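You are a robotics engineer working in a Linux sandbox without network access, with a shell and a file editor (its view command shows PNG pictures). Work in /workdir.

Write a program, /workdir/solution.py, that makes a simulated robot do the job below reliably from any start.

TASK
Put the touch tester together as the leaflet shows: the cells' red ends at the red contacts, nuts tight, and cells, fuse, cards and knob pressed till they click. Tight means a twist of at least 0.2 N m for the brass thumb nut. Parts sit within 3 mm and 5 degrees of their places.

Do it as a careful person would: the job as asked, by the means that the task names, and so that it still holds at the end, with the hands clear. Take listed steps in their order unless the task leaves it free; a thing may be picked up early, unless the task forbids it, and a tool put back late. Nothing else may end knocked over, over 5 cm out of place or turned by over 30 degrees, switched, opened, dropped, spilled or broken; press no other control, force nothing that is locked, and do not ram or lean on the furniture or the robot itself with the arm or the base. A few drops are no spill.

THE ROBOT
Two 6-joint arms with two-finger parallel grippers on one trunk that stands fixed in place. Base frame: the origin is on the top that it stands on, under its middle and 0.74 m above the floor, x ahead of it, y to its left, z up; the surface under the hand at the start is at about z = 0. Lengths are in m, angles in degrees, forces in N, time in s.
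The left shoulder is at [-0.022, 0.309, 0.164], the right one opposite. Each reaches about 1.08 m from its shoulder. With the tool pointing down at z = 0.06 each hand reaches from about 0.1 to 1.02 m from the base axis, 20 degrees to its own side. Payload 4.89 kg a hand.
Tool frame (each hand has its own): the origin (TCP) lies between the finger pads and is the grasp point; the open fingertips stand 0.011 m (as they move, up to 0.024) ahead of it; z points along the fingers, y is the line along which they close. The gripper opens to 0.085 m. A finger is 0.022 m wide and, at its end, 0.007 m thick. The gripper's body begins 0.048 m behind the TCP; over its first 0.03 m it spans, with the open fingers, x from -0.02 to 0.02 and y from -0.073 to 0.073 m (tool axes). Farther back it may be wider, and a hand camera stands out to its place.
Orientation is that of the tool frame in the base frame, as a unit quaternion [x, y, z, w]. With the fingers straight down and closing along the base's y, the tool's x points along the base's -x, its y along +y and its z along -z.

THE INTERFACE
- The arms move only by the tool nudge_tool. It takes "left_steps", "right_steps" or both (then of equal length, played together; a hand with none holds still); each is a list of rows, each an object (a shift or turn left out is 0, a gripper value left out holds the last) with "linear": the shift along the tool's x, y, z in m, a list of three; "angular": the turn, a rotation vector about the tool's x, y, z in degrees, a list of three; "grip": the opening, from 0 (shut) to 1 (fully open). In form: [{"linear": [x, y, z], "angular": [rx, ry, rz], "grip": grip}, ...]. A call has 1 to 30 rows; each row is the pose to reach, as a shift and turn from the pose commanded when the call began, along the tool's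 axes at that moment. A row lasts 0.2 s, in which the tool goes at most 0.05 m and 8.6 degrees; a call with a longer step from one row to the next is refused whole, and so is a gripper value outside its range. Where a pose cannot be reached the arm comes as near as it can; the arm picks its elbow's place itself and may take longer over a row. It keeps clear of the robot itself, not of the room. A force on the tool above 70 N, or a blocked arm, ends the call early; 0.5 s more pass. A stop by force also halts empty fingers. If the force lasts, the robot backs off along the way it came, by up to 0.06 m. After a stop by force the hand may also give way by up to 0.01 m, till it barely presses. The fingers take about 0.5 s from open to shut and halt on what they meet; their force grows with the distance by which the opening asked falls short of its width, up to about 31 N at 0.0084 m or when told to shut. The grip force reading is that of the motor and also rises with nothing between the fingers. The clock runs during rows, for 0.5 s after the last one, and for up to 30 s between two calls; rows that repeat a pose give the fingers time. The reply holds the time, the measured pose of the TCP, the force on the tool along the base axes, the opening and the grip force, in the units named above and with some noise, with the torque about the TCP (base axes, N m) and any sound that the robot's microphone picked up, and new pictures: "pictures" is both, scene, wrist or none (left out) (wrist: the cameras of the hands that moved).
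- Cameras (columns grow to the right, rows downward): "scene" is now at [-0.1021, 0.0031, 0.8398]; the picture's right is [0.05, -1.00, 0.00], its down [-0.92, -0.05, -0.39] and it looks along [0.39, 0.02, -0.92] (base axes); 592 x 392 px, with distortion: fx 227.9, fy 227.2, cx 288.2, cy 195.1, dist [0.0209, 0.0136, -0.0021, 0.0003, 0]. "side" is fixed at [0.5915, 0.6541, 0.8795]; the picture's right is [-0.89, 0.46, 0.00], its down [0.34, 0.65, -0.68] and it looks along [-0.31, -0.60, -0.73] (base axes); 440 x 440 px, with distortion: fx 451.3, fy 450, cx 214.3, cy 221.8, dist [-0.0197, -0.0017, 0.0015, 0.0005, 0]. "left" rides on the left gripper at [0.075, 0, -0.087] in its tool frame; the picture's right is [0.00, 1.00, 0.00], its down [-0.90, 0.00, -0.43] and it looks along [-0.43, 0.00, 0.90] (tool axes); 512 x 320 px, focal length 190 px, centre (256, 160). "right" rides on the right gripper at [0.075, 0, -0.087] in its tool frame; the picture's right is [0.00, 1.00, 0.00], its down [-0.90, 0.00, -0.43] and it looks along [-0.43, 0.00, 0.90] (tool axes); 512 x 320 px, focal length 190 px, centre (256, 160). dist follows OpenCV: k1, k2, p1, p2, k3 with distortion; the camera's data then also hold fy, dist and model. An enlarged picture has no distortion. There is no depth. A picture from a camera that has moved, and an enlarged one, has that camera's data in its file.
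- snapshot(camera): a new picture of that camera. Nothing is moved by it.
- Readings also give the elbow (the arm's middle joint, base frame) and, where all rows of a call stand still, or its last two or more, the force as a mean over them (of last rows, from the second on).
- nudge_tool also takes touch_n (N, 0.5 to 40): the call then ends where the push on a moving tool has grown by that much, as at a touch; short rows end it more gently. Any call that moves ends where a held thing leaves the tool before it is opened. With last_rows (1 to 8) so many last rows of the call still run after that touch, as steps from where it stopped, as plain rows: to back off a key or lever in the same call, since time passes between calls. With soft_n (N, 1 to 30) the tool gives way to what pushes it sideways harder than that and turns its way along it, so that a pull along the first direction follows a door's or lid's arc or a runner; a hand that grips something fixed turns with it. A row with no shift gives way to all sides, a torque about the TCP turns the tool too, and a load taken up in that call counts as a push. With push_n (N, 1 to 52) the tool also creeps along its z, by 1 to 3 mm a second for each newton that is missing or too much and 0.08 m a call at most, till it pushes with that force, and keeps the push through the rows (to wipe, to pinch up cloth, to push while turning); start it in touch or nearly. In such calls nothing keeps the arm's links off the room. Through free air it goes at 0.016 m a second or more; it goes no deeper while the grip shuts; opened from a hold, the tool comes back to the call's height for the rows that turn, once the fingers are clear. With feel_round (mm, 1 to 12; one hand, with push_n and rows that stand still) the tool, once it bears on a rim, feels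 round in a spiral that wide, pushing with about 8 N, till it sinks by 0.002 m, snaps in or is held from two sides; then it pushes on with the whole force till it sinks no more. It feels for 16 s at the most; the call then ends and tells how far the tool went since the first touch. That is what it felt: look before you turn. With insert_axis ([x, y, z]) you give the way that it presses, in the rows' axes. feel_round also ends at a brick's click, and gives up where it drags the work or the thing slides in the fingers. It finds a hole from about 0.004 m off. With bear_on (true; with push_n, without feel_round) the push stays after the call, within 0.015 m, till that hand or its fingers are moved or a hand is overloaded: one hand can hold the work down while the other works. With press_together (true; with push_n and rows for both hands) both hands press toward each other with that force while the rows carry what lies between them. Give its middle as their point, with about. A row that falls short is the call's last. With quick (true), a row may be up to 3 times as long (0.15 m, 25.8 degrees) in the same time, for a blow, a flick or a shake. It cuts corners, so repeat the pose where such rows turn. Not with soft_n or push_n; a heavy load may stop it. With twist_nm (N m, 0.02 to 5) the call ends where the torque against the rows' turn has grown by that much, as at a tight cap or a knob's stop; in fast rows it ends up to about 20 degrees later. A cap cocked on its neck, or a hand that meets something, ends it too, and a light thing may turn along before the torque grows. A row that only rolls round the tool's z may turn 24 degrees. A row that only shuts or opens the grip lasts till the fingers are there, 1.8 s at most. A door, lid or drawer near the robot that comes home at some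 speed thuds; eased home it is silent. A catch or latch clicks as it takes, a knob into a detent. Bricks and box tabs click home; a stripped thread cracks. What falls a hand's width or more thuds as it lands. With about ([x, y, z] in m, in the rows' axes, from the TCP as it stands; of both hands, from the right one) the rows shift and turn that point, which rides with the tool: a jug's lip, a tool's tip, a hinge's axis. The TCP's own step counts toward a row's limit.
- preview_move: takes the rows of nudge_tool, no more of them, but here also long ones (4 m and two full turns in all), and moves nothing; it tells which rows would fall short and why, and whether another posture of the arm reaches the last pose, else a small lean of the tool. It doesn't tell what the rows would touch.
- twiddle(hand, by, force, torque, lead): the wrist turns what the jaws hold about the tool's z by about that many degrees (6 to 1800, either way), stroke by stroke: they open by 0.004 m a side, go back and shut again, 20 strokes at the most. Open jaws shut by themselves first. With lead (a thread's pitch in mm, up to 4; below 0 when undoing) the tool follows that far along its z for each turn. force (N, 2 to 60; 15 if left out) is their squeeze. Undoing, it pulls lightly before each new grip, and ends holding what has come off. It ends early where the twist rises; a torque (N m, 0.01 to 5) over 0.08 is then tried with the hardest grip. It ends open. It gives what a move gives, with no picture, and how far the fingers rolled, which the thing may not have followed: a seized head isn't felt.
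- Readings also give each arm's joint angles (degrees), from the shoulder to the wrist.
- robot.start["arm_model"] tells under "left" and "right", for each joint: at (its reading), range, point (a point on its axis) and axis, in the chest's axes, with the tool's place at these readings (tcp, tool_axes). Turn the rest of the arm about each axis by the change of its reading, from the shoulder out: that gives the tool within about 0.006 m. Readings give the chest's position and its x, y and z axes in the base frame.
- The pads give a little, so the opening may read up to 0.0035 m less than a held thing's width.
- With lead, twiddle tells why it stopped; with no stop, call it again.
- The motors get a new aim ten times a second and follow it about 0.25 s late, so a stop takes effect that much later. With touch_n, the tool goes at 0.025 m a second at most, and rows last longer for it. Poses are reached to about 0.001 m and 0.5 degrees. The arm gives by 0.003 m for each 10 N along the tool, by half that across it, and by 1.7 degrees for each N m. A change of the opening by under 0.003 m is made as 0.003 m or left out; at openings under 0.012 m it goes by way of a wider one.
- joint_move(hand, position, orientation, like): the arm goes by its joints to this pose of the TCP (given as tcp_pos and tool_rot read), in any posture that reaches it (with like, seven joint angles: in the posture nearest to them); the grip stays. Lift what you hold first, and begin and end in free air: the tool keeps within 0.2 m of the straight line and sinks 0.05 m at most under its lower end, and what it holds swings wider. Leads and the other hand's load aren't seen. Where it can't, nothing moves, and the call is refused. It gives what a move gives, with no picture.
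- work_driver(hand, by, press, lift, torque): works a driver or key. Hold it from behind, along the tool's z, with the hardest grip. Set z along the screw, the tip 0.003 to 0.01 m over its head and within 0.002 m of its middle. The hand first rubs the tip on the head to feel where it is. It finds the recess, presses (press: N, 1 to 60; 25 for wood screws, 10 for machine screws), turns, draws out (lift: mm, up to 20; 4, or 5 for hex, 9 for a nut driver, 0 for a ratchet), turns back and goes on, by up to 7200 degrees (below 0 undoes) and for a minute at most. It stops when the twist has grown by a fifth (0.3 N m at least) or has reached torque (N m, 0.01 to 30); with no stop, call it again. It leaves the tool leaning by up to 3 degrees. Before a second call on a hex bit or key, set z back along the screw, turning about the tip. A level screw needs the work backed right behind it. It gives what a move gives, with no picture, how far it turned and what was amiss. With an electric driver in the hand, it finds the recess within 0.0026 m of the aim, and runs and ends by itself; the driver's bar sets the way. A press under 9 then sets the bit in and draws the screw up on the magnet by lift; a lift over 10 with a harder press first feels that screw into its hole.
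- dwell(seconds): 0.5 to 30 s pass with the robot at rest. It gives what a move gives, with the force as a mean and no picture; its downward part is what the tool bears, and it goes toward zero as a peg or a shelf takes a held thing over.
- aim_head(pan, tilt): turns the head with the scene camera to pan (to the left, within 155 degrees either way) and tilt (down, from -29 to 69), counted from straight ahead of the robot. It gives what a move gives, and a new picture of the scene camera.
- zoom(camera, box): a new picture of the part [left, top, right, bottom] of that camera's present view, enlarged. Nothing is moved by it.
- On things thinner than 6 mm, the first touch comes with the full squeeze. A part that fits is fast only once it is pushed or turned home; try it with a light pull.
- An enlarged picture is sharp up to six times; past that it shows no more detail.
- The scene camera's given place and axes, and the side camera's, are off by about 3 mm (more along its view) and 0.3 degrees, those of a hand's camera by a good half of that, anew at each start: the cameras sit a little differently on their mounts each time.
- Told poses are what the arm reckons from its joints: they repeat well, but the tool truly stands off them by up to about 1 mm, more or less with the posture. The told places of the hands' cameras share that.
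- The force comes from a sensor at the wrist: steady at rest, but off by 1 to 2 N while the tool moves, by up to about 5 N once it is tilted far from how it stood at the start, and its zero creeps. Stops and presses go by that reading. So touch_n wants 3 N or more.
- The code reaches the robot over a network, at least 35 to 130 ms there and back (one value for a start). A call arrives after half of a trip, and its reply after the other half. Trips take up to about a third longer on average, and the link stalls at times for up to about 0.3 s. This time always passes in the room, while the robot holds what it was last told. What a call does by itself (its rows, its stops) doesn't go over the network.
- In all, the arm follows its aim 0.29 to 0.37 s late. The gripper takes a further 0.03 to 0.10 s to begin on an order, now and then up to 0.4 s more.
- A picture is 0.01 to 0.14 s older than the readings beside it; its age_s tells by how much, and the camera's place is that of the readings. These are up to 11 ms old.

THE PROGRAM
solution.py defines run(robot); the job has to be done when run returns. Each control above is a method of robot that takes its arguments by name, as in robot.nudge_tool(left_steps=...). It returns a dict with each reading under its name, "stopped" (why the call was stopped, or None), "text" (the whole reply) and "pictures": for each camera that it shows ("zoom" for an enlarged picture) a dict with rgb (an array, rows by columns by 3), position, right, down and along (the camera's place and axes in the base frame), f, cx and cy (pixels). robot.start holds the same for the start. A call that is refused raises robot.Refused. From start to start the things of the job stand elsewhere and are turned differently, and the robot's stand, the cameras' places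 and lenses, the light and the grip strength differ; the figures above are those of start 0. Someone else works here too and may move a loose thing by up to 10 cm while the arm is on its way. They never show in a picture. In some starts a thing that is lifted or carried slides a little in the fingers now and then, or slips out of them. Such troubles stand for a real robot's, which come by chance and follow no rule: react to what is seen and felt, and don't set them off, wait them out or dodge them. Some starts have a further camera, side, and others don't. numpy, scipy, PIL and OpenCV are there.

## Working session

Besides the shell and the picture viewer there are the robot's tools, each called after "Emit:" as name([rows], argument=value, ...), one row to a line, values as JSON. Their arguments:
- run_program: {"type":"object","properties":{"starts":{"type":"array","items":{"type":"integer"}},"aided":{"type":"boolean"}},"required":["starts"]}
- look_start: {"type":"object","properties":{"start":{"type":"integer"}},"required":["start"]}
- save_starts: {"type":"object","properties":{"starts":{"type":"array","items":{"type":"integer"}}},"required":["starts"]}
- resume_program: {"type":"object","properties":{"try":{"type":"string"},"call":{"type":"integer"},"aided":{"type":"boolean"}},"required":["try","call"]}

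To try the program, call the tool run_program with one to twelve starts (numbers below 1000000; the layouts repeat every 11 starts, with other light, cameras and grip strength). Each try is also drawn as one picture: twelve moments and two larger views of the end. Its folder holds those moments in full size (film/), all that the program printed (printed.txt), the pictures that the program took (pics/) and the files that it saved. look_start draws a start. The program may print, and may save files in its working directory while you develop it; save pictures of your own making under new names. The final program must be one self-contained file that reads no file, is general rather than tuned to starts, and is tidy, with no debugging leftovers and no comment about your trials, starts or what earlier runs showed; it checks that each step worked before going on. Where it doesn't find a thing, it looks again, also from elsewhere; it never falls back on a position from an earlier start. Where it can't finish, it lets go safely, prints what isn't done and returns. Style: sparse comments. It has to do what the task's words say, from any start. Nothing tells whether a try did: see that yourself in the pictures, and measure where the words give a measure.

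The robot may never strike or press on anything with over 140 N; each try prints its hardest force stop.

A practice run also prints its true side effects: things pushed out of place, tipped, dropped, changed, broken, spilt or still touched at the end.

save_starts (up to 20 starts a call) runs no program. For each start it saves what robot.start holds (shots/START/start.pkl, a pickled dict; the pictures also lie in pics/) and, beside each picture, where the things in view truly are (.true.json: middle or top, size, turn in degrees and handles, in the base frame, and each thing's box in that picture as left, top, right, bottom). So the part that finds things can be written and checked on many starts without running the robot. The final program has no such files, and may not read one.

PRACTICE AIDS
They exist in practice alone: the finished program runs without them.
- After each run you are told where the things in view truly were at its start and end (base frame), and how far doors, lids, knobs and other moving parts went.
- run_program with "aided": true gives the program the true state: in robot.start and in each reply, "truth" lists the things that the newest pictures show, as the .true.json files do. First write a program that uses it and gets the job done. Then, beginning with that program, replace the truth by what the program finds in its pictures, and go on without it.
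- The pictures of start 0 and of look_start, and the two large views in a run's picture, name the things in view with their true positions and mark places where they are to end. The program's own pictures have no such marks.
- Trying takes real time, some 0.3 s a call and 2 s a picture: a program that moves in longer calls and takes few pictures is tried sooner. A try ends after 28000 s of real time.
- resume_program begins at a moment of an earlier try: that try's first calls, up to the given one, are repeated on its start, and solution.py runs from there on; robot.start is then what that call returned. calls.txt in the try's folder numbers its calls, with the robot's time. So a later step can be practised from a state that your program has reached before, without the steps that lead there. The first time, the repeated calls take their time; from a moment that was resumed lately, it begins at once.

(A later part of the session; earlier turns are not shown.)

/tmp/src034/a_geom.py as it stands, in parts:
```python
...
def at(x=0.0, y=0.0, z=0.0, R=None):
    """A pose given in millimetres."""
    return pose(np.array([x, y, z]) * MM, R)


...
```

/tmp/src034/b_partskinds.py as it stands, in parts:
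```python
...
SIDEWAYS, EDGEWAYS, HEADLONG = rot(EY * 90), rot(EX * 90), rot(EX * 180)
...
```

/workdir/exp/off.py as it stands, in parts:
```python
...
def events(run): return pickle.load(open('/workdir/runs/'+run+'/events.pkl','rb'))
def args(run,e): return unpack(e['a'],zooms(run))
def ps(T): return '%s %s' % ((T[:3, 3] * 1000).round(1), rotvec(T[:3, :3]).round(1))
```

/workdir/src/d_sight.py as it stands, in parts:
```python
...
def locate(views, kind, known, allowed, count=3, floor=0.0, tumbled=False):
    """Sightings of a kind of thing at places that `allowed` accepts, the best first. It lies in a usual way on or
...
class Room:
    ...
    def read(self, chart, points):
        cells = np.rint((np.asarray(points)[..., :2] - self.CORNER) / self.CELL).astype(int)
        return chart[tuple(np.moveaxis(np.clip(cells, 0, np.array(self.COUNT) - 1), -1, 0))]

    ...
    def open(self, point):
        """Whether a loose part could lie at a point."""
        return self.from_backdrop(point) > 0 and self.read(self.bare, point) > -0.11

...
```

```bash
cd /workdir; cat t2.sh exp/t2.py; cat > exp/t4.py <<'EOF'
exec(open('/workdir/exp/off.py').read())
run='034_start59'
for e in events(run):
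    if e['n']==582 and e['f']=='locate':
        a=args(run,e); views,kind=a[:2]
        print(a[4:],e['k'])
        _s=sighting
        def sighting(v,k,T,*r):
            m,U=_s(v,k,T,*r); print('   from',ps(T),'->',round(m,2),ps(U)); return m,U
        print([(round(m,2),ps(T)) for m,T in locate(views,kind,a[2],lambda p:math.dist(p[:2],(0.454,0.035))<0.04,*a[4:],**e['k'])])
        sighting(views,kind,at(454,35,14,HEADLONG)); sighting=_s
EOF
python exp/t4.py
```

```text
(python exp/t2.py $1 $2 0 2 $3 $4 > /tmp/q0 2>&1 & python exp/t2.py $1 $2 1 2 $3 $4 > /tmp/q1 2>&1; wait); cat /tmp/q0 /tmp/q1
python -c "
exec(open('/workdir/exp/off.py').read())
ims=sum([pickle.load(open('/tmp/ims%d.pkl'%k,'rb')) for k in (0,1)],[])
if ims: show(ims,8,1.0)"
# t2.py RUNPREFIX kindword part parts [search] : replays recorded inspections/searches against the truth; bad or lying ones go to v/mPART.png
exec(open(os.environ.get('OFF','/workdir/exp/off.py')).read()) if (os:=__import__('os')) else 0
import collections as co
runs=sorted(d.split('/')[-1] for d in glob.glob('/workdir/runs/'+sys.argv[1]+'*') if os.path.exists(d+'/events.pkl'))[int(sys.argv[3])::int(sys.argv[4])]
by='search' if 'search' in sys.argv else 'inspect'; ims=[]; stats=[]
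for run in runs:
    E=events(run); seen=co.Counter(); done=set()
    for i,e in enumerate(E):
        if e['f']!='locate' or e['by']!=by or e['n'] in done: continue
        name=e['a'][1]['kind']; done.add(e['n'])
        if not any(w in name for w in sys.argv[2].split(',')): continue
        cs=[np.array(t[1]) for t in e['truth'] if t[0]==TN.get(name,name.replace(' card',' model card'))]
        key=(name,str([(c*100).round() for c in cs])); seen[key]+=1
        if seen[key]>2: continue
        a=args(run,e); views,kind,known=a[:3]; t0=time.time()
        if 'expect' in globals():
            for v in views: expect(v,known)
        if by=='inspect':
            T0=unpack(E[i-1]['a'][2],{}); m0=apply(T0,kind.shape.middle); floor=a[5]
            if not cs or min(np.linalg.norm(c-m0) for c in cs)>0.035: continue
            near=lambda p: math.dist(p[:2],m0[:2])<kind.reach+0.025
            found=[sighting(views,kind,T0),*locate(views,kind,known,near,2,floor)]
            if any(x['n']==e['n'] and x['k'].get('tumbled') for x in E) or max(m for m,_ in found)<0.3: found+=locate(views,kind,known,near,2,floor,tumbled=True)
            mark,T=max(found,key=lambda s:s[0]); ok=mark>0.22 and shows(views,kind,T); tol=2.5
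        else:
            found=[s for f,t in ((0,False),(0.025,False),(0.012,True)) for s in locate(views,kind,known,lambda p:p[0]<0.5,4,f,t)]
            mark,T=max(found,key=lambda s:s[0],default=(0,np.eye(4))); ok=mark>0.15; tol=12
        err=min([np.linalg.norm(apply(T,kind.shape.middle)-c)*1000 for c in cs],default=-1); stats.append((mark,err))
        bad=not ok or err>tol or err<0
        if bad or (T[2,2]<0.9 and 'all' in sys.argv):
            print(run[2:],e['n'],name,'BAD' if bad else '','mark %.2f'%mark,ok,'err %.1f'%err,[(c*1000).round().tolist() for c in cs],T[2,:3].round(1),'%.0fs'%(time.time()-t0),flush=True)
            c=min(cs,key=lambda c:np.linalg.norm(c-T[:3,3])) if cs else T[:3,3]
            for v in facing(views,c,0.02,1):
                im=overlay(v,[(kind.shape,T)]); x,y=np.clip(v.project(c),0,v.size).astype(int); h=int(1.5*kind.reach*v.f/math.dist(v.eye,c))
                im=cv2.resize(np.pad(im,((h,h),(h,h),(0,0)))[y:y+2*h,x:x+2*h],(200,200)); cv2.putText(im,f'{run[-2:]} {e["n"]} {mark:.2f}',(2,12),0,0.45,(0,255,0)); ims.append(im)
s=np.array(stats); print(len(s),'median mark %.2f err %.2f'%tuple(np.median(s,axis=0)))
pickle.dump(ims,open('/tmp/ims%s.pkl'%sys.argv[3],'wb'))
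[2, 0.0] {}
   from [452.5  35.2   0. ] [0.  0.  0.3] -> 0.47 [453.9  35.7  -2.8] [ 0.4  0.2 -6.2]
   from [452.5  35.2   0. ] [0.  0.  0.3] -> 0.47 [453.9  35.7  -2.8] [ 0.4  0.2 -6.2]
   from [452.9  35.6  21. ] [178.9  19.4   0. ] -> 0.46 [454.1  35.6  14.8] [-179.3  -13.7   -0.8]
   from [454.9  35.8  14. ] [179.9  -7.2  -0. ] -> 0.47 [454.   35.6  14.8] [-179.7   10.    -1.7]
   from [441.4  39.   13. ] [74.6 60.3 60.3] -> 0.13 [441.3  39.4  13.4] [71.2 58.4 62.8]
   from [462.2  35.3  13. ] [ 69.3 -69.3 -69.3] -> 0.14 [462.2  34.3  12.8] [ 69.8 -74.  -70.4]
[(np.float64(0.47), '[453.9  35.7  -2.8] [ 0.4  0.2 -6.2]')]
   from [454.  35.  14.] [180.   0.   0.] -> 0.46 [454.   35.6  14.6] [179.4 -10.1   2.5]
[2, 0.0] {'tumbled': True}
   from [457.1  35.8  18.4] [-112.3 -119.5   22.2] -> 0.25 [458.7  36.4  16.2] [-109.9 -112.9   28.4]
   from [449.4  38.4  16.1] [-63.4 145.  -36.7] -> 0.22 [448.7  38.7  14.5] [-64.3 142.2 -40.6]
   from [4.541e+02 3.970e+01 3.000e-01] [  4.5 -35.1 146.9] -> 0.28 [452.2  38.7   0.8] [  5.4 -31.4 146.4]
   from [450.1  33.   16.1] [-142.5   59.2  -22.3] -> 0.23 [450.4  32.9  13.7] [-142.1   62.2  -18.7]
   from [ 4.51e+02  3.52e+01 -3.00e-01] [-16.1  10.2 -92.9] -> 0.3 [451.9  34.4  -2.4] [-12.9   2.2 -92.4]
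   from [461.2  38.2   4.6] [-43.8 -57.8  93.4] -> 0.18 [461.3  38.4   2.1] [-43.3 -57.3  98.5]
   from [457.9  33.5  -0.7] [-28.6 -14.4  69.6] -> 0.21 [457.   33.5  -2.2] [-26.8 -12.1  69. ]
   from [453.9  40.   17.8] [ -21.6 -174.2   38.6] -> 0.27 [453.9  40.3  16.1] [ -24.6 -173.2   42.1]
[(np.float64(0.27), '[451.9  34.4  -2.4] [-12.9   2.2 -92.4]')]
   from [454.  35.  14.] [180.   0.   0.] -> 0.46 [454.   35.6  14.6] [179.4 -10.1   2.5]
```

```bash
cd /workdir; ls; wc -l src/*; cat src/a_geom.py src/b_parts.py
```

```text
build.sh
ev.py
exp
lg.py
mk.sh
mont.py
pic.py
pics
runs
shots
solution.py
src
st.py
start0
t2.sh
truths.py
v
   325 src/a_geom.py
   149 src/b_parts.py
   112 src/b_partskinds.py
   403 src/c_arms.py
   414 src/d_sight.py
   166 src/e_job.py
   298 src/f_plan.py
   159 src/g_work.py
   317 src/h_job.py
  2343 total
"""Assembles the touch tester with two arms, guided by the hand cameras."""
import collections
import copy
import itertools
import math
import re

import cv2
import numpy as np
from scipy.spatial import ConvexHull
from scipy.spatial.transform import Rotation

MM = 0.001
EX, EY, EZ = np.eye(3)
DOWN = np.diag([-1.0, 1.0, -1.0])


# ---------------------------------------------------------------- poses

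def rot(vector):
    """Rotation matrix of a rotation vector in degrees."""
    return cv2.Rodrigues(np.radians(np.asarray(vector, float)))[0]


def rotvec(R):
    return np.degrees(Rotation.from_matrix(R).as_rotvec())


def pose(p=(0, 0, 0), R=None):
    T = np.eye(4)
    T[:3, 3] = p
    if R is not None:
        T[:3, :3] = R
    return T


def at(x=0.0, y=0.0, z=0.0, R=None):
    """A pose given in millimetres."""
    return pose(np.array([x, y, z]) * MM, R)


def inv(T):
    return np.linalg.inv(T)


def apply(T, points):
    return np.asarray(points) @ T[:3, :3].T + T[:3, 3]


def shifted(T, shift):
    return pose(T[:3, 3] + shift, T[:3, :3])


def unit(v):
    return np.asarray(v, float) / np.linalg.norm(v)


def frame(z, x):
    z = unit(z)
    x = unit(x - z * (np.asarray(x) @ z))
    return np.column_stack([x, np.cross(z, x), z])


def heading(v):
    return math.degrees(math.atan2(v[1], v[0]))


def flat(p, yaw):
    return pose(p, rot(EZ * yaw))


def turns(axis, degrees):
    return np.array([pose(R=rot(axis * a)) for a in degrees])


def placed(poses, points):
    """Points given in the frames of several poses, as an array of poses by points."""
    return np.einsum("nij,kj->nki", poses[:, :3, :3], points) + poses[:, None, :3, 3]


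def angle(a, b):
    return math.degrees(math.acos(np.clip(unit(a) @ unit(b), -1, 1)))


def blend(poses):
    poses = np.array(poses)
    return pose(poses[:, :3, 3].mean(0), Rotation.from_matrix(poses[:, :3, :3]).mean().as_matrix())


def gap(A, B):
    """Distance and angle between two poses."""
    cosine = (np.trace(A[:3, :3].T @ B[:3, :3]) - 1) / 2
    return np.linalg.norm(A[:3, 3] - B[:3, 3]), math.degrees(math.acos(np.clip(cosine, -1, 1)))


# ---------------------------------------------------------------- shapes (built in millimetres)

def box(x0, x1, y0, y1, z0, z1):
    return np.array(list(itertools.product((x0, x1), (y0, y1), (z0, z1))), float)


def ring(x, y, r, z, n=24, phase=0.0):
    a = np.radians(phase) + np.arange(n) * 2 * np.pi / n
    return np.column_stack([x + r * np.cos(a), y + r * np.sin(a), np.full(n, z)])


def lathe(x, y, profile, n=24, phase=0.0):
    return np.vstack([ring(x, y, r, z, n, phase) for r, z in profile])


def rounded(x0, x1, y0, y1, z0, z1, r):
    a = math.sqrt(2) - 1
    offsets = np.array([np.roll([1, a, a], k) for k in range(3)]) * r
    corners = box(x0 + r, x1 - r, y0 + r, y1 - r, z0 + r, z1 - r)
    signs = box(-1, 1, -1, 1, -1, 1)
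    return (corners[:, None] + signs[:, None] * offsets).reshape(-1, 3)


def rect(x0, x1, y0, y1, z):
    return np.array([[x0, y0, z], [x1, y0, z], [x1, y1, z], [x0, y1, z]], float)


class Shape:
    """Convex solids and flat marks, as edges to match and as planes that hide."""

    def __init__(self, solids=(), marks=(), smooth=(), hiding=()):
        points, edges, self.planes, self.corners = [], [], [], []
        count = 0
        for kind, group in (("sharp", solids), ("smooth", smooth), ("hiding", hiding)):
            for solid in group:
                solid = np.asarray(solid, float) * MM
                hull = ConvexHull(solid)
                faces = hull.equations
                self.planes.append(np.unique(faces.round(7), axis=0))
                self.corners.append(solid)
                for i, (simplex, others) in enumerate(zip(hull.simplices, hull.neighbors)):
                    for k, j in enumerate(others):
                        cosine = faces[i, :3] @ faces[j, :3]
                        if kind != "hiding" and i < j and cosine < 0.9999:
                            ends = np.delete(simplex, k) + count
                            edges.append((*ends, *faces[i, :3], *faces[j, :3], kind == "sharp" and cosine < 0.8))
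                points.append(solid)
                count += len(solid)
        for mark in marks:
            mark = np.asarray(mark, float) * MM
            normal = unit(np.cross(mark, np.roll(mark, -1, axis=0)).sum(0))
            for k in range(len(mark)):
                edges.append((count + k, count + (k + 1) % len(mark), *normal, *normal, True))
            points.append(mark)
            count += len(mark)
        edges = np.array(edges, float).reshape(-1, 9)
        self.points = np.vstack(points)
        self.ends = edges[:, :2].astype(int)
        self.normals = edges[:, 2:8].reshape(-1, 2, 3)
        self.sharp = edges[:, 8] > 0
        self.middle = (self.points.min(0) + self.points.max(0)) / 2

    def hides(self, eye, points, grow=0.0):
        """Which points are hidden from the eye; both in the shape's own frame."""
        hidden = np.zeros(len(points), bool)
        rays = points - eye
        length = np.linalg.norm(rays, axis=1)
        rays = rays / length[:, None]
        for planes, corners in zip(self.planes, self.corners):
            centre = corners.mean(0) - eye
            reach = np.linalg.norm(corners - corners.mean(0), axis=1).max() + 2 * abs(grow)
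            near = np.flatnonzero(centre @ centre - (rays @ centre) ** 2 < reach ** 2)
            if not len(near):
                continue
            rate = rays[near] @ planes[:, :3].T
            rate[np.abs(rate) < 1e-9] = 1e-9
            t = (grow - planes[:, :3] @ eye - planes[:, 3]) / rate
            enter = np.where(rate < 0, t, 0).max(1)
            leave = np.minimum(np.where(rate > 0, t, 9).min(1), length[near])
            hidden[near] |= leave > enter
        return hidden

    def distance(self, points):
        """Lower bound of the distance of points (own frame) from the solids."""
        return np.min([(points @ p[:, :3].T + p[:, 3]).max(1) for p in self.planes], axis=0)


# ---------------------------------------------------------------- pictures and edge matching

def sight_gaps(eye, points, capsules):
    """How near the lines from the eye to the points come to capsules (rows: two ends and a radius)."""
    ray, run, off = (points - eye)[:, None], capsules[:, 3:6] - capsules[:, :3], eye - capsules[:, :3]
    rr, cc, rc = (ray * ray).sum(-1), (run * run).sum(-1) + 1e-9, (ray * run).sum(-1)
    ro, co = (ray * off).sum(-1), (run * off).sum(-1)
    s = np.clip((rc * co - ro * cc) / np.maximum(rr * cc - rc * rc, 1e-15), 0, 1)
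    t = np.clip((rc * s + co) / cc, 0, 1)
    s = np.clip((rc * t - ro) / rr, 0, 1)
    return (np.linalg.norm(off + ray * s[..., None] - run * t[..., None], axis=-1) - capsules[:, 6]).min(1, initial=1.0)


class View:
    """A picture with its camera pose; `screens` (shape, pose) and `bars` (capsules) block the sight."""

    def __init__(self, picture, correction=None):
        self.rgb = np.asarray(picture["rgb"])
        self.size = np.array(self.rgb.shape[1::-1])
        self.f = float(picture["f"])
        self.centre = np.array([picture["cx"], picture["cy"]], float)
        axes = np.column_stack([picture[k] for k in ("right", "down", "along")])
        u, _, vt = np.linalg.svd(axes)
        self.told = pose(picture["position"], u @ vt)
        self.T = self.told if correction is None else self.told @ correction
        self.screens = []
        self.bars = np.zeros((0, 7))
        self.colours = self.labels = None
        self.tone = cv2.GaussianBlur(np.sqrt(self.rgb.astype(np.float32) + 12), (0, 0), 0.7)

    @property
    def eye(self):
        return self.T[:3, 3]

    def project(self, points):
        local = (np.asarray(points) - self.eye) @ self.T[:3, :3]
        return local[..., :2] / np.maximum(local[..., 2:], 1e-4) * self.f + self.centre

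    def rays(self, pixels):
        xy = (np.asarray(pixels, float) - self.centre) / self.f
        return np.concatenate([xy, np.ones_like(xy[..., :1])], -1) @ self.T[:3, :3].T

    def on_level(self, pixels, z):
        rays = self.rays(pixels)
        return self.eye + rays * ((z - self.eye[2]) / np.minimum(rays[..., 2:], -1e-3))

    def inside(self, pixels, margin=0.0):
        return np.all((pixels >= margin) & (pixels <= self.size - margin), axis=-1)

    def blocked(self, points, grow=0.6 * MM):
        hidden = sight_gaps(self.eye, points, self.bars) < 0
        for shape, T in self.screens:
            back = inv(T)
            hidden |= shape.hides(apply(back, self.eye), apply(back, points), grow)
        return hidden

    def sample(self, image, pixels):
        grid = (np.asarray(pixels) - 0.5).astype(np.float32)
        grid = grid[:, None] if grid.ndim == 2 else grid
        values = cv2.remap(image, grid[..., 0], grid[..., 1], cv2.INTER_LINEAR, borderMode=cv2.BORDER_REPLICATE)
        return values[:, 0] if np.ndim(pixels) == 2 else values


def edge_samples(view, shape, T, spacing=4.0):
    """Visible points on the shape's edges: edge numbers, fractions along them, own-frame points, picture normals."""
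    eye = apply(inv(T), view.eye)
    a, b = shape.points[shape.ends[:, 0]], shape.points[shape.ends[:, 1]]
    facing = np.einsum("ijk,ik->ij", shape.normals, eye - a) > 0
    shown = (facing[:, 0] != facing[:, 1]) | (facing[:, 0] & shape.sharp)
    ahead = np.minimum(*[(apply(T, e) - view.eye) @ view.T[:3, 2] for e in (a, b)]) > 0.01
    run = view.project(apply(T, b)) - view.project(apply(T, a))
    length = np.linalg.norm(run, axis=1)
    edges = np.flatnonzero(shown & ahead & (length > 0.3))
    counts = np.floor(np.minimum(length[edges], 2000) / spacing + (edges * 0.618) % 1).astype(int)
    index = np.repeat(edges, counts)
    fraction = (np.arange(len(index)) - np.repeat(np.cumsum(counts) - counts, counts) + 0.5) / np.repeat(counts, counts)
    points = a[index] + (b - a)[index] * fraction[:, None]
    keep = np.flatnonzero(view.inside(view.project(apply(T, points)), 3))
    keep = keep[~shape.hides(eye, points[keep], -0.05 * MM)]
    keep = keep[~view.blocked(apply(T, points[keep]))]
    along = run[index[keep]] / length[index[keep], None]
    return index[keep], fraction[keep], points[keep], np.column_stack([along[:, 1], -along[:, 0]])


def edge_offsets(view, pixels, normals, width):
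    """Offset along each normal to the likeliest edge within about `width` pixels, and its weight."""
    reach = int(math.ceil(2.2 * width)) + 2
    steps = np.arange(-reach, reach + 1, dtype=float)
    line = pixels[:, None] + normals[:, None] * steps[None, :, None]
    along = np.column_stack([-normals[:, 1], normals[:, 0]])[:, None]
    profile = sum(view.sample(view.tone, line + along * k) for k in (-1.5, 0, 1.5)) / 3
    slope = np.linalg.norm(profile[:, 2:] - profile[:, :-2], axis=2)
    left, mid, right = slope[:, :-2], slope[:, 1:-1], slope[:, 2:]
    offsets = steps[2:-2] + 0.5 * (right - left) / np.maximum(2 * mid - left - right, 1e-6)
    offsets = np.clip(offsets, steps[2:-2] - 0.5, steps[2:-2] + 0.5)
    strength = mid ** 2 / (mid ** 2 + 0.7 ** 2) * ((mid >= left) & (mid > right))
    best = np.argmax(strength * np.exp(-0.5 * (offsets / (1.5 * width)) ** 2), axis=1)
    rows = np.arange(len(best))
    return offsets[rows, best], strength[rows, best]


FREE = (15, 15, 15, 15, 15, 15)
UPRIGHT = (15, 15, 0.5, 0.15, 0.15, 15)


def fit(views, shape, T, slack=UPRIGHT, width=6.0, axes=None):
    """Refines a pose on the pictures' edges. `slack` is how far (mm, degrees) it may plausibly move
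    along and about `axes` (default: the base axes). Returns the pose and the share of edges that match."""
    axes = np.eye(3) if axes is None else axes
    shapes = shape if isinstance(shape, list) else [shape] * len(views)
    slack = np.maximum(np.array(slack, float), 1e-3)
    moved = np.zeros(6)
    widths = [max(width * 0.7 ** k, 1.0) for k in range(int(math.log(max(width, 1)) / 0.357) + 4)]
    score = 0.0
    for w in widths:
        pivot = apply(T, shapes[0].middle)
        rows, offsets, strengths = [], [], []
        for view, shape in zip(views, shapes):
            _, _, points, normals = edge_samples(view, shape, T, 3.0 + 0.5 * w)
            if len(points) < 5:
                continue
            world = apply(T, points)
            pixels = view.project(world)
            offset, strength = edge_offsets(view, pixels, normals, w)
            motions = [np.broadcast_to(e * MM, world.shape) for e in axes.T]
            motions += [np.cross(e, world - pivot) * math.radians(1) for e in axes.T]
            rows.append(np.column_stack([((view.project(world + 0.01 * m) - pixels) * normals).sum(1) * 100
                                         for m in motions]))
            offsets.append(offset)
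            strengths.append(strength)
        if not rows:
            return T, 0.0
        J, offset, strength = np.vstack(rows), np.concatenate(offsets), np.concatenate(strengths)
        step = np.zeros(6)
        for scale in (2.0, 1.2, 0.8, 0.6):
            weight = strength / (1 + ((offset - J @ step) / (scale * w)) ** 2) ** 2 / (4.0 * w ** 2)
            step = np.linalg.solve(J.T @ (J * weight[:, None]) + np.diag(slack ** -2.0),
                                   J.T @ (weight * offset) - moved * slack ** -2.0)
        moved += step
        turn = rot(axes @ step[3:])
        T = pose(pivot + turn @ (T[:3, 3] - pivot) + axes @ step[:3] * MM, turn @ T[:3, :3])
        score = float(np.mean(strength * (np.abs(offset - J @ step) < 1.2)))
    return T, score


# ---------------------------------------------------------------- the parts (millimetres)

STUDS = ((-88, -20), (88, -20))
SLOTS = (-50, -22, 6, 34)
SHAFT = (60, 30)
CELL_BAYS = ((-52, -52), (52, -52))
BOARD_SEAT = at(0, 30, 16)
COVER_SEAT = at(0, 0, 36)
DECK = 39.0


def wedge(profile, span):
    """A prism along y from an outline in x and z."""
    return np.array([(x, y, z) for x, z in profile for y in span], float)


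def funnel(x, y, half, slot, mouth, z0, z1, z2):
    """A socket: four walls round a slot with a chamfered mouth."""
    walls = []
    for k in (-1, 1):
        for axis in (0, 1):
            outline = [(slot[axis], z0), (half[axis], z0), (half[axis], z2), (mouth[axis], z2), (slot[axis], z1)]
            span = mouth[1] if axis == 0 else half[0]
            wall = wedge(outline, (-span, span)) * (k, 1, 1)
            walls.append(wall[:, [axis, 1 - axis, 2]] + (x, y, 0))
    return walls


def chassis_walls():
    return [box(-105, 105, -90, -87, 0, 36), box(-105, 105, 87, 90, 0, 36),
            box(-105, -102, -90, 90, 0, 36), box(102, 105, -90, 90, 0, 36)]


def studs():
    return [lathe(x, y, [(3.05, 36.3), (3.05, 49.3), (1.85, 51.3)], 16) for x, y in STUDS]


def chassis_shape():
    solids = chassis_walls() + funnel(0, -52, (5, 12), (1.1, 8), (2.25, 9.15), 8, 16.5, 17.9)
    smooth = studs()
    for k in (-1, 1):
        solids.append(lathe(88 * k, -20, [(4.85, 8), (4.85, 36.3)], 6))
        solids += [lathe(68 * k, y, [(3.95, 8), (3.95, 16)], 6) for y in (12, 48)]
        smooth.append(lathe(68 * k, 48, [(1.2, 16), (1.2, 21), (0.7, 23)], 8))
    for x, y in CELL_BAYS:
        solids.append(box(x - 32.8, x + 32.8, y - 6.8, y + 6.8, 8, 12))
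        contact = wedge([(32.8, 8), (36.2, 8), (36.2, 27), (34.5, 27), (32.8, 24)], (-8, 8))
        clip = wedge([(9.5, 8), (12.55, 8), (12.55, 23.75), (10.65, 23.75), (9.5, 22.5)], (20, 30))[:, [1, 0, 2]]
        solids += [contact * (k, 1, 1) + (x, y, 0) for k in (-1, 1)]
        solids += [clip * (k, j, 1) + (x, y, 0) for k in (-1, 1) for j in (-1, 1)]
    return Shape(solids, smooth=smooth, hiding=[box(-105, 105, -90, 90, 0, 8)])


def board_shape():
    solids = [box(-75, 75, -25, 25, 0, 1.7)]
    marks = [ring(68 * k, 18, 2.27, 1.7) for k in (-1, 1)]
    marks += [rect(-58, 50, y - 0.4, y + 0.4, 1.7) for y in (-22.27, -20.54, 20.54, 22.27)]
    for x in SLOTS:
        solids += funnel(x, 0, (4.55, 19.05), (1.1, 15.4), (2.34, 16.55), 1.7, 10.5, 11.7)
    smooth = [rounded(53, 67, -7, 7, 0.7, 13.6, 0.8), lathe(60, 0, [(2.95, 13.6), (2.95, 34.2), (1.9, 35.8)], 16)]
    return Shape(solids, marks, smooth)


def cover_pieces():
    marks = [ring(x, y, 3.37, 3.1) for x, y in STUDS] + [ring(*SHAFT, 4.5, 3.1), rect(-62, 46, 49.1, 77, 3.1)]
    for x in SLOTS:
        marks += [rect(x - 1.8, x + 1.8, 13.9, 46.1, 3.1), rect(x - 9.2, x + 9.2, 51.9, 74.2, 3.1)]
    handle = [rounded(-31.8, 31.8, -35.8, -24.2, 17, 28, 3)]
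    handle += [rounded(x - 4, x + 4, -36, -24, 0, 18, 1.5) for x in (-28, 28)]
    return [box(-105, 105, -90, 90, 0, 3.1)], marks, handle


def cell_piece(start, end):
    return lathe(0, 0, [(9.03, start), (9.03, end)], 32)[:, [2, 0, 1]]


def fuse_blades():
    blade = np.vstack([rect(-t, t, -w, w, z) for t, w, z in ((0.4, 2.8, 7.7), (0.4, 2.8, 1.1), (0.12, 2.35, 0))])
    return [blade + (0, y, 0) for y in (-4.73, 4.73)]


def card_blade(foot):
    return box(-0.85, 0.85, -15, 15, foot, 26.5)


def pin_end(r, foot, shoulder, top):
    return Shape(smooth=[lathe(0, 0, [(r, foot), (r, shoulder), (1.88, top)], 16)], marks=[ring(0, 0, 1.88, top, 16)])


def knurl(r, z):
    return ring(0, 0, 1, z, 48) * np.array([(r, r, 1), (r - 0.63, r - 0.63, 1)] * 24)


FUSE_BODY = rounded(-2.3, 2.3, -9.5, 9.5, 7.65, 19.85, 1)
CARD_HEAD = rounded(-4.05, 4.05, -15, 15, 26, 42, 1.9)
NUT_DISC = lathe(0, 0, [(12.4, 5), (12.4, 13.2), (11.7, 14)], 24, 7.5)
KNOB_BODY = lathe(0, 0, [(10.87, 0), (10.87, 14.5), (9.4, 16)], 32)
CHASSIS = chassis_shape()
BOARD = board_shape()
COVER = Shape(*cover_pieces())
CELL = Shape([cell_piece(-32.5, 20.9), cell_piece(20.9, 31.7)])
FUSE = Shape(fuse_blades(), smooth=[FUSE_BODY])
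CARD_TAG, CARD_CONTACTS = rect(-1.82, 1.82, -11, 11, 42.05), rect(-12.9, 12.9, 1.1, 7, 0.87)[:, [2, 0, 1]]
CARD = Shape([card_blade(0)], [CARD_TAG, CARD_CONTACTS, CARD_CONTACTS * (-1, -1, 1)], [CARD_HEAD])
STANDING_CARD = Shape([card_blade(14)], [CARD_TAG], [CARD_HEAD])
NUT = Shape(marks=[ring(0, 0, 3.3, 14, 32), knurl(12.33, 14), knurl(13.06, 13.2), knurl(13.06, 5),
                   *[mark[::-1] for mark in (ring(0, 0, 3.3, 0, 32), ring(0, 0, 7, 0), knurl(13.06, 5), knurl(13.06, 13.2))]],
            hiding=[NUT_DISC, lathe(0, 0, [(7, 0), (7, 7)])])
KNOB = Shape(smooth=[KNOB_BODY], marks=[ring(0, 0, 7.2, 16.05, 32)])
PIN_ENDS = {"knob": pin_end(2.95, -3, 9.2, 10.8), "nut": pin_end(3.05, 0, 10.3, 12.3)}
LEAFLET = Shape(hiding=[wedge([(-96.5, 0), (96.5, 0), (0, 265)], (-210, 210))[:, [1, 0, 2]]])
LEAFLET_SCREEN = Shape(hiding=[wedge([(-101, 0), (101, 0), (-10, 275), (10, 275)], (-218, 218))[:, [1, 0, 2]]])
CARTONS = Shape(hiding=[box(-6, 400, -1000, 1000, 0, 110)])


# ---------------------------------------------------------------- the gripper

def tip(width):
    """How far the fingertips stand ahead of the TCP at an opening, in millimetres."""
    return math.sqrt(57.4 ** 2 - (width / 2 - 5.5) ** 2) - 32.7


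def finger_shape(width):
    outline = [(11, 37.4), (11, 4.5), (9.68, 1.32), (6.5, 0)]
    pieces = [[(k * x, y, -z) for k in (-1, 1) for y in span for x, z in outline] for span in ((0, 1.56), (1.56, 6.6))]
    pieces.append([(x, y, -z) for x in (-7, 7) for y, z in ((6.6, 6.4), (11.55, 6.4), (13.55, 11.4), (13.55, 30), (6.6, 30))])
    return Shape([(np.array(p) + (0, width / 2, tip(width))) * (1, k, 1) for p in pieces for k in (-1, 1)])


def gripper_shape(width):
    y, z = width / 2, tip(width)
    pieces = [box(-11, 11, y - 0.3, y + 6.8, z - 38, z), box(-7.5, 7.5, y, y + 14, z - 38, z - 6),
              np.vstack([box(-20, 20, y - 1, y + 16, z - 50, z - 35), box(-20, 20, 3, 24, -70, -60)]),
              np.vstack([box(-14, 14, y + 8, y + 33, z - 52, z - 35), box(-14, 14, 45, 73, -78, -55)])]
    return Shape(hiding=[p * (1, k, 1) for p in pieces for k in (-1, 1)] + [box(-38, 38, -42, 42, -140, -62)])


def gripper_balls(width):
    """Spheres (centres in the tool frame, radii) that stand for the hand; the first 14 are the fingers' ends."""
    y, z = width / 2, tip(width)
    pads = [(x, y + 3.3, z - 3.5, 3.6) for x in (-8, 0, 8)] + [(x, y + 3.3, z - 14, 3.6) for x in (-7.5, 7.5)]
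    links = [(0, y + 7.5, z - 13, 7), (0, y + 7.5, z - 26, 8), (7, y + 8, z - 45, 13), (-7, y + 8, z - 45, 13),
             (0, y + 22, z - 47, 14), (0, (y + 80) / 2, (z - 107) / 2, 15), (0, 57, -62, 17)]
    balls = [(a, k * b, c, r) for group in (pads, links) for a, b, c, r in group for k in (-1, 1)]
    balls += [(0, 0, -68, 24), (0, 0, -95, 42), (0, 0, -130, 42), (80, 0, -98, 27), (55, 0, -125, 20)]
    balls = np.array(balls) * MM
    return balls[:, :3], balls[:, 3]
```

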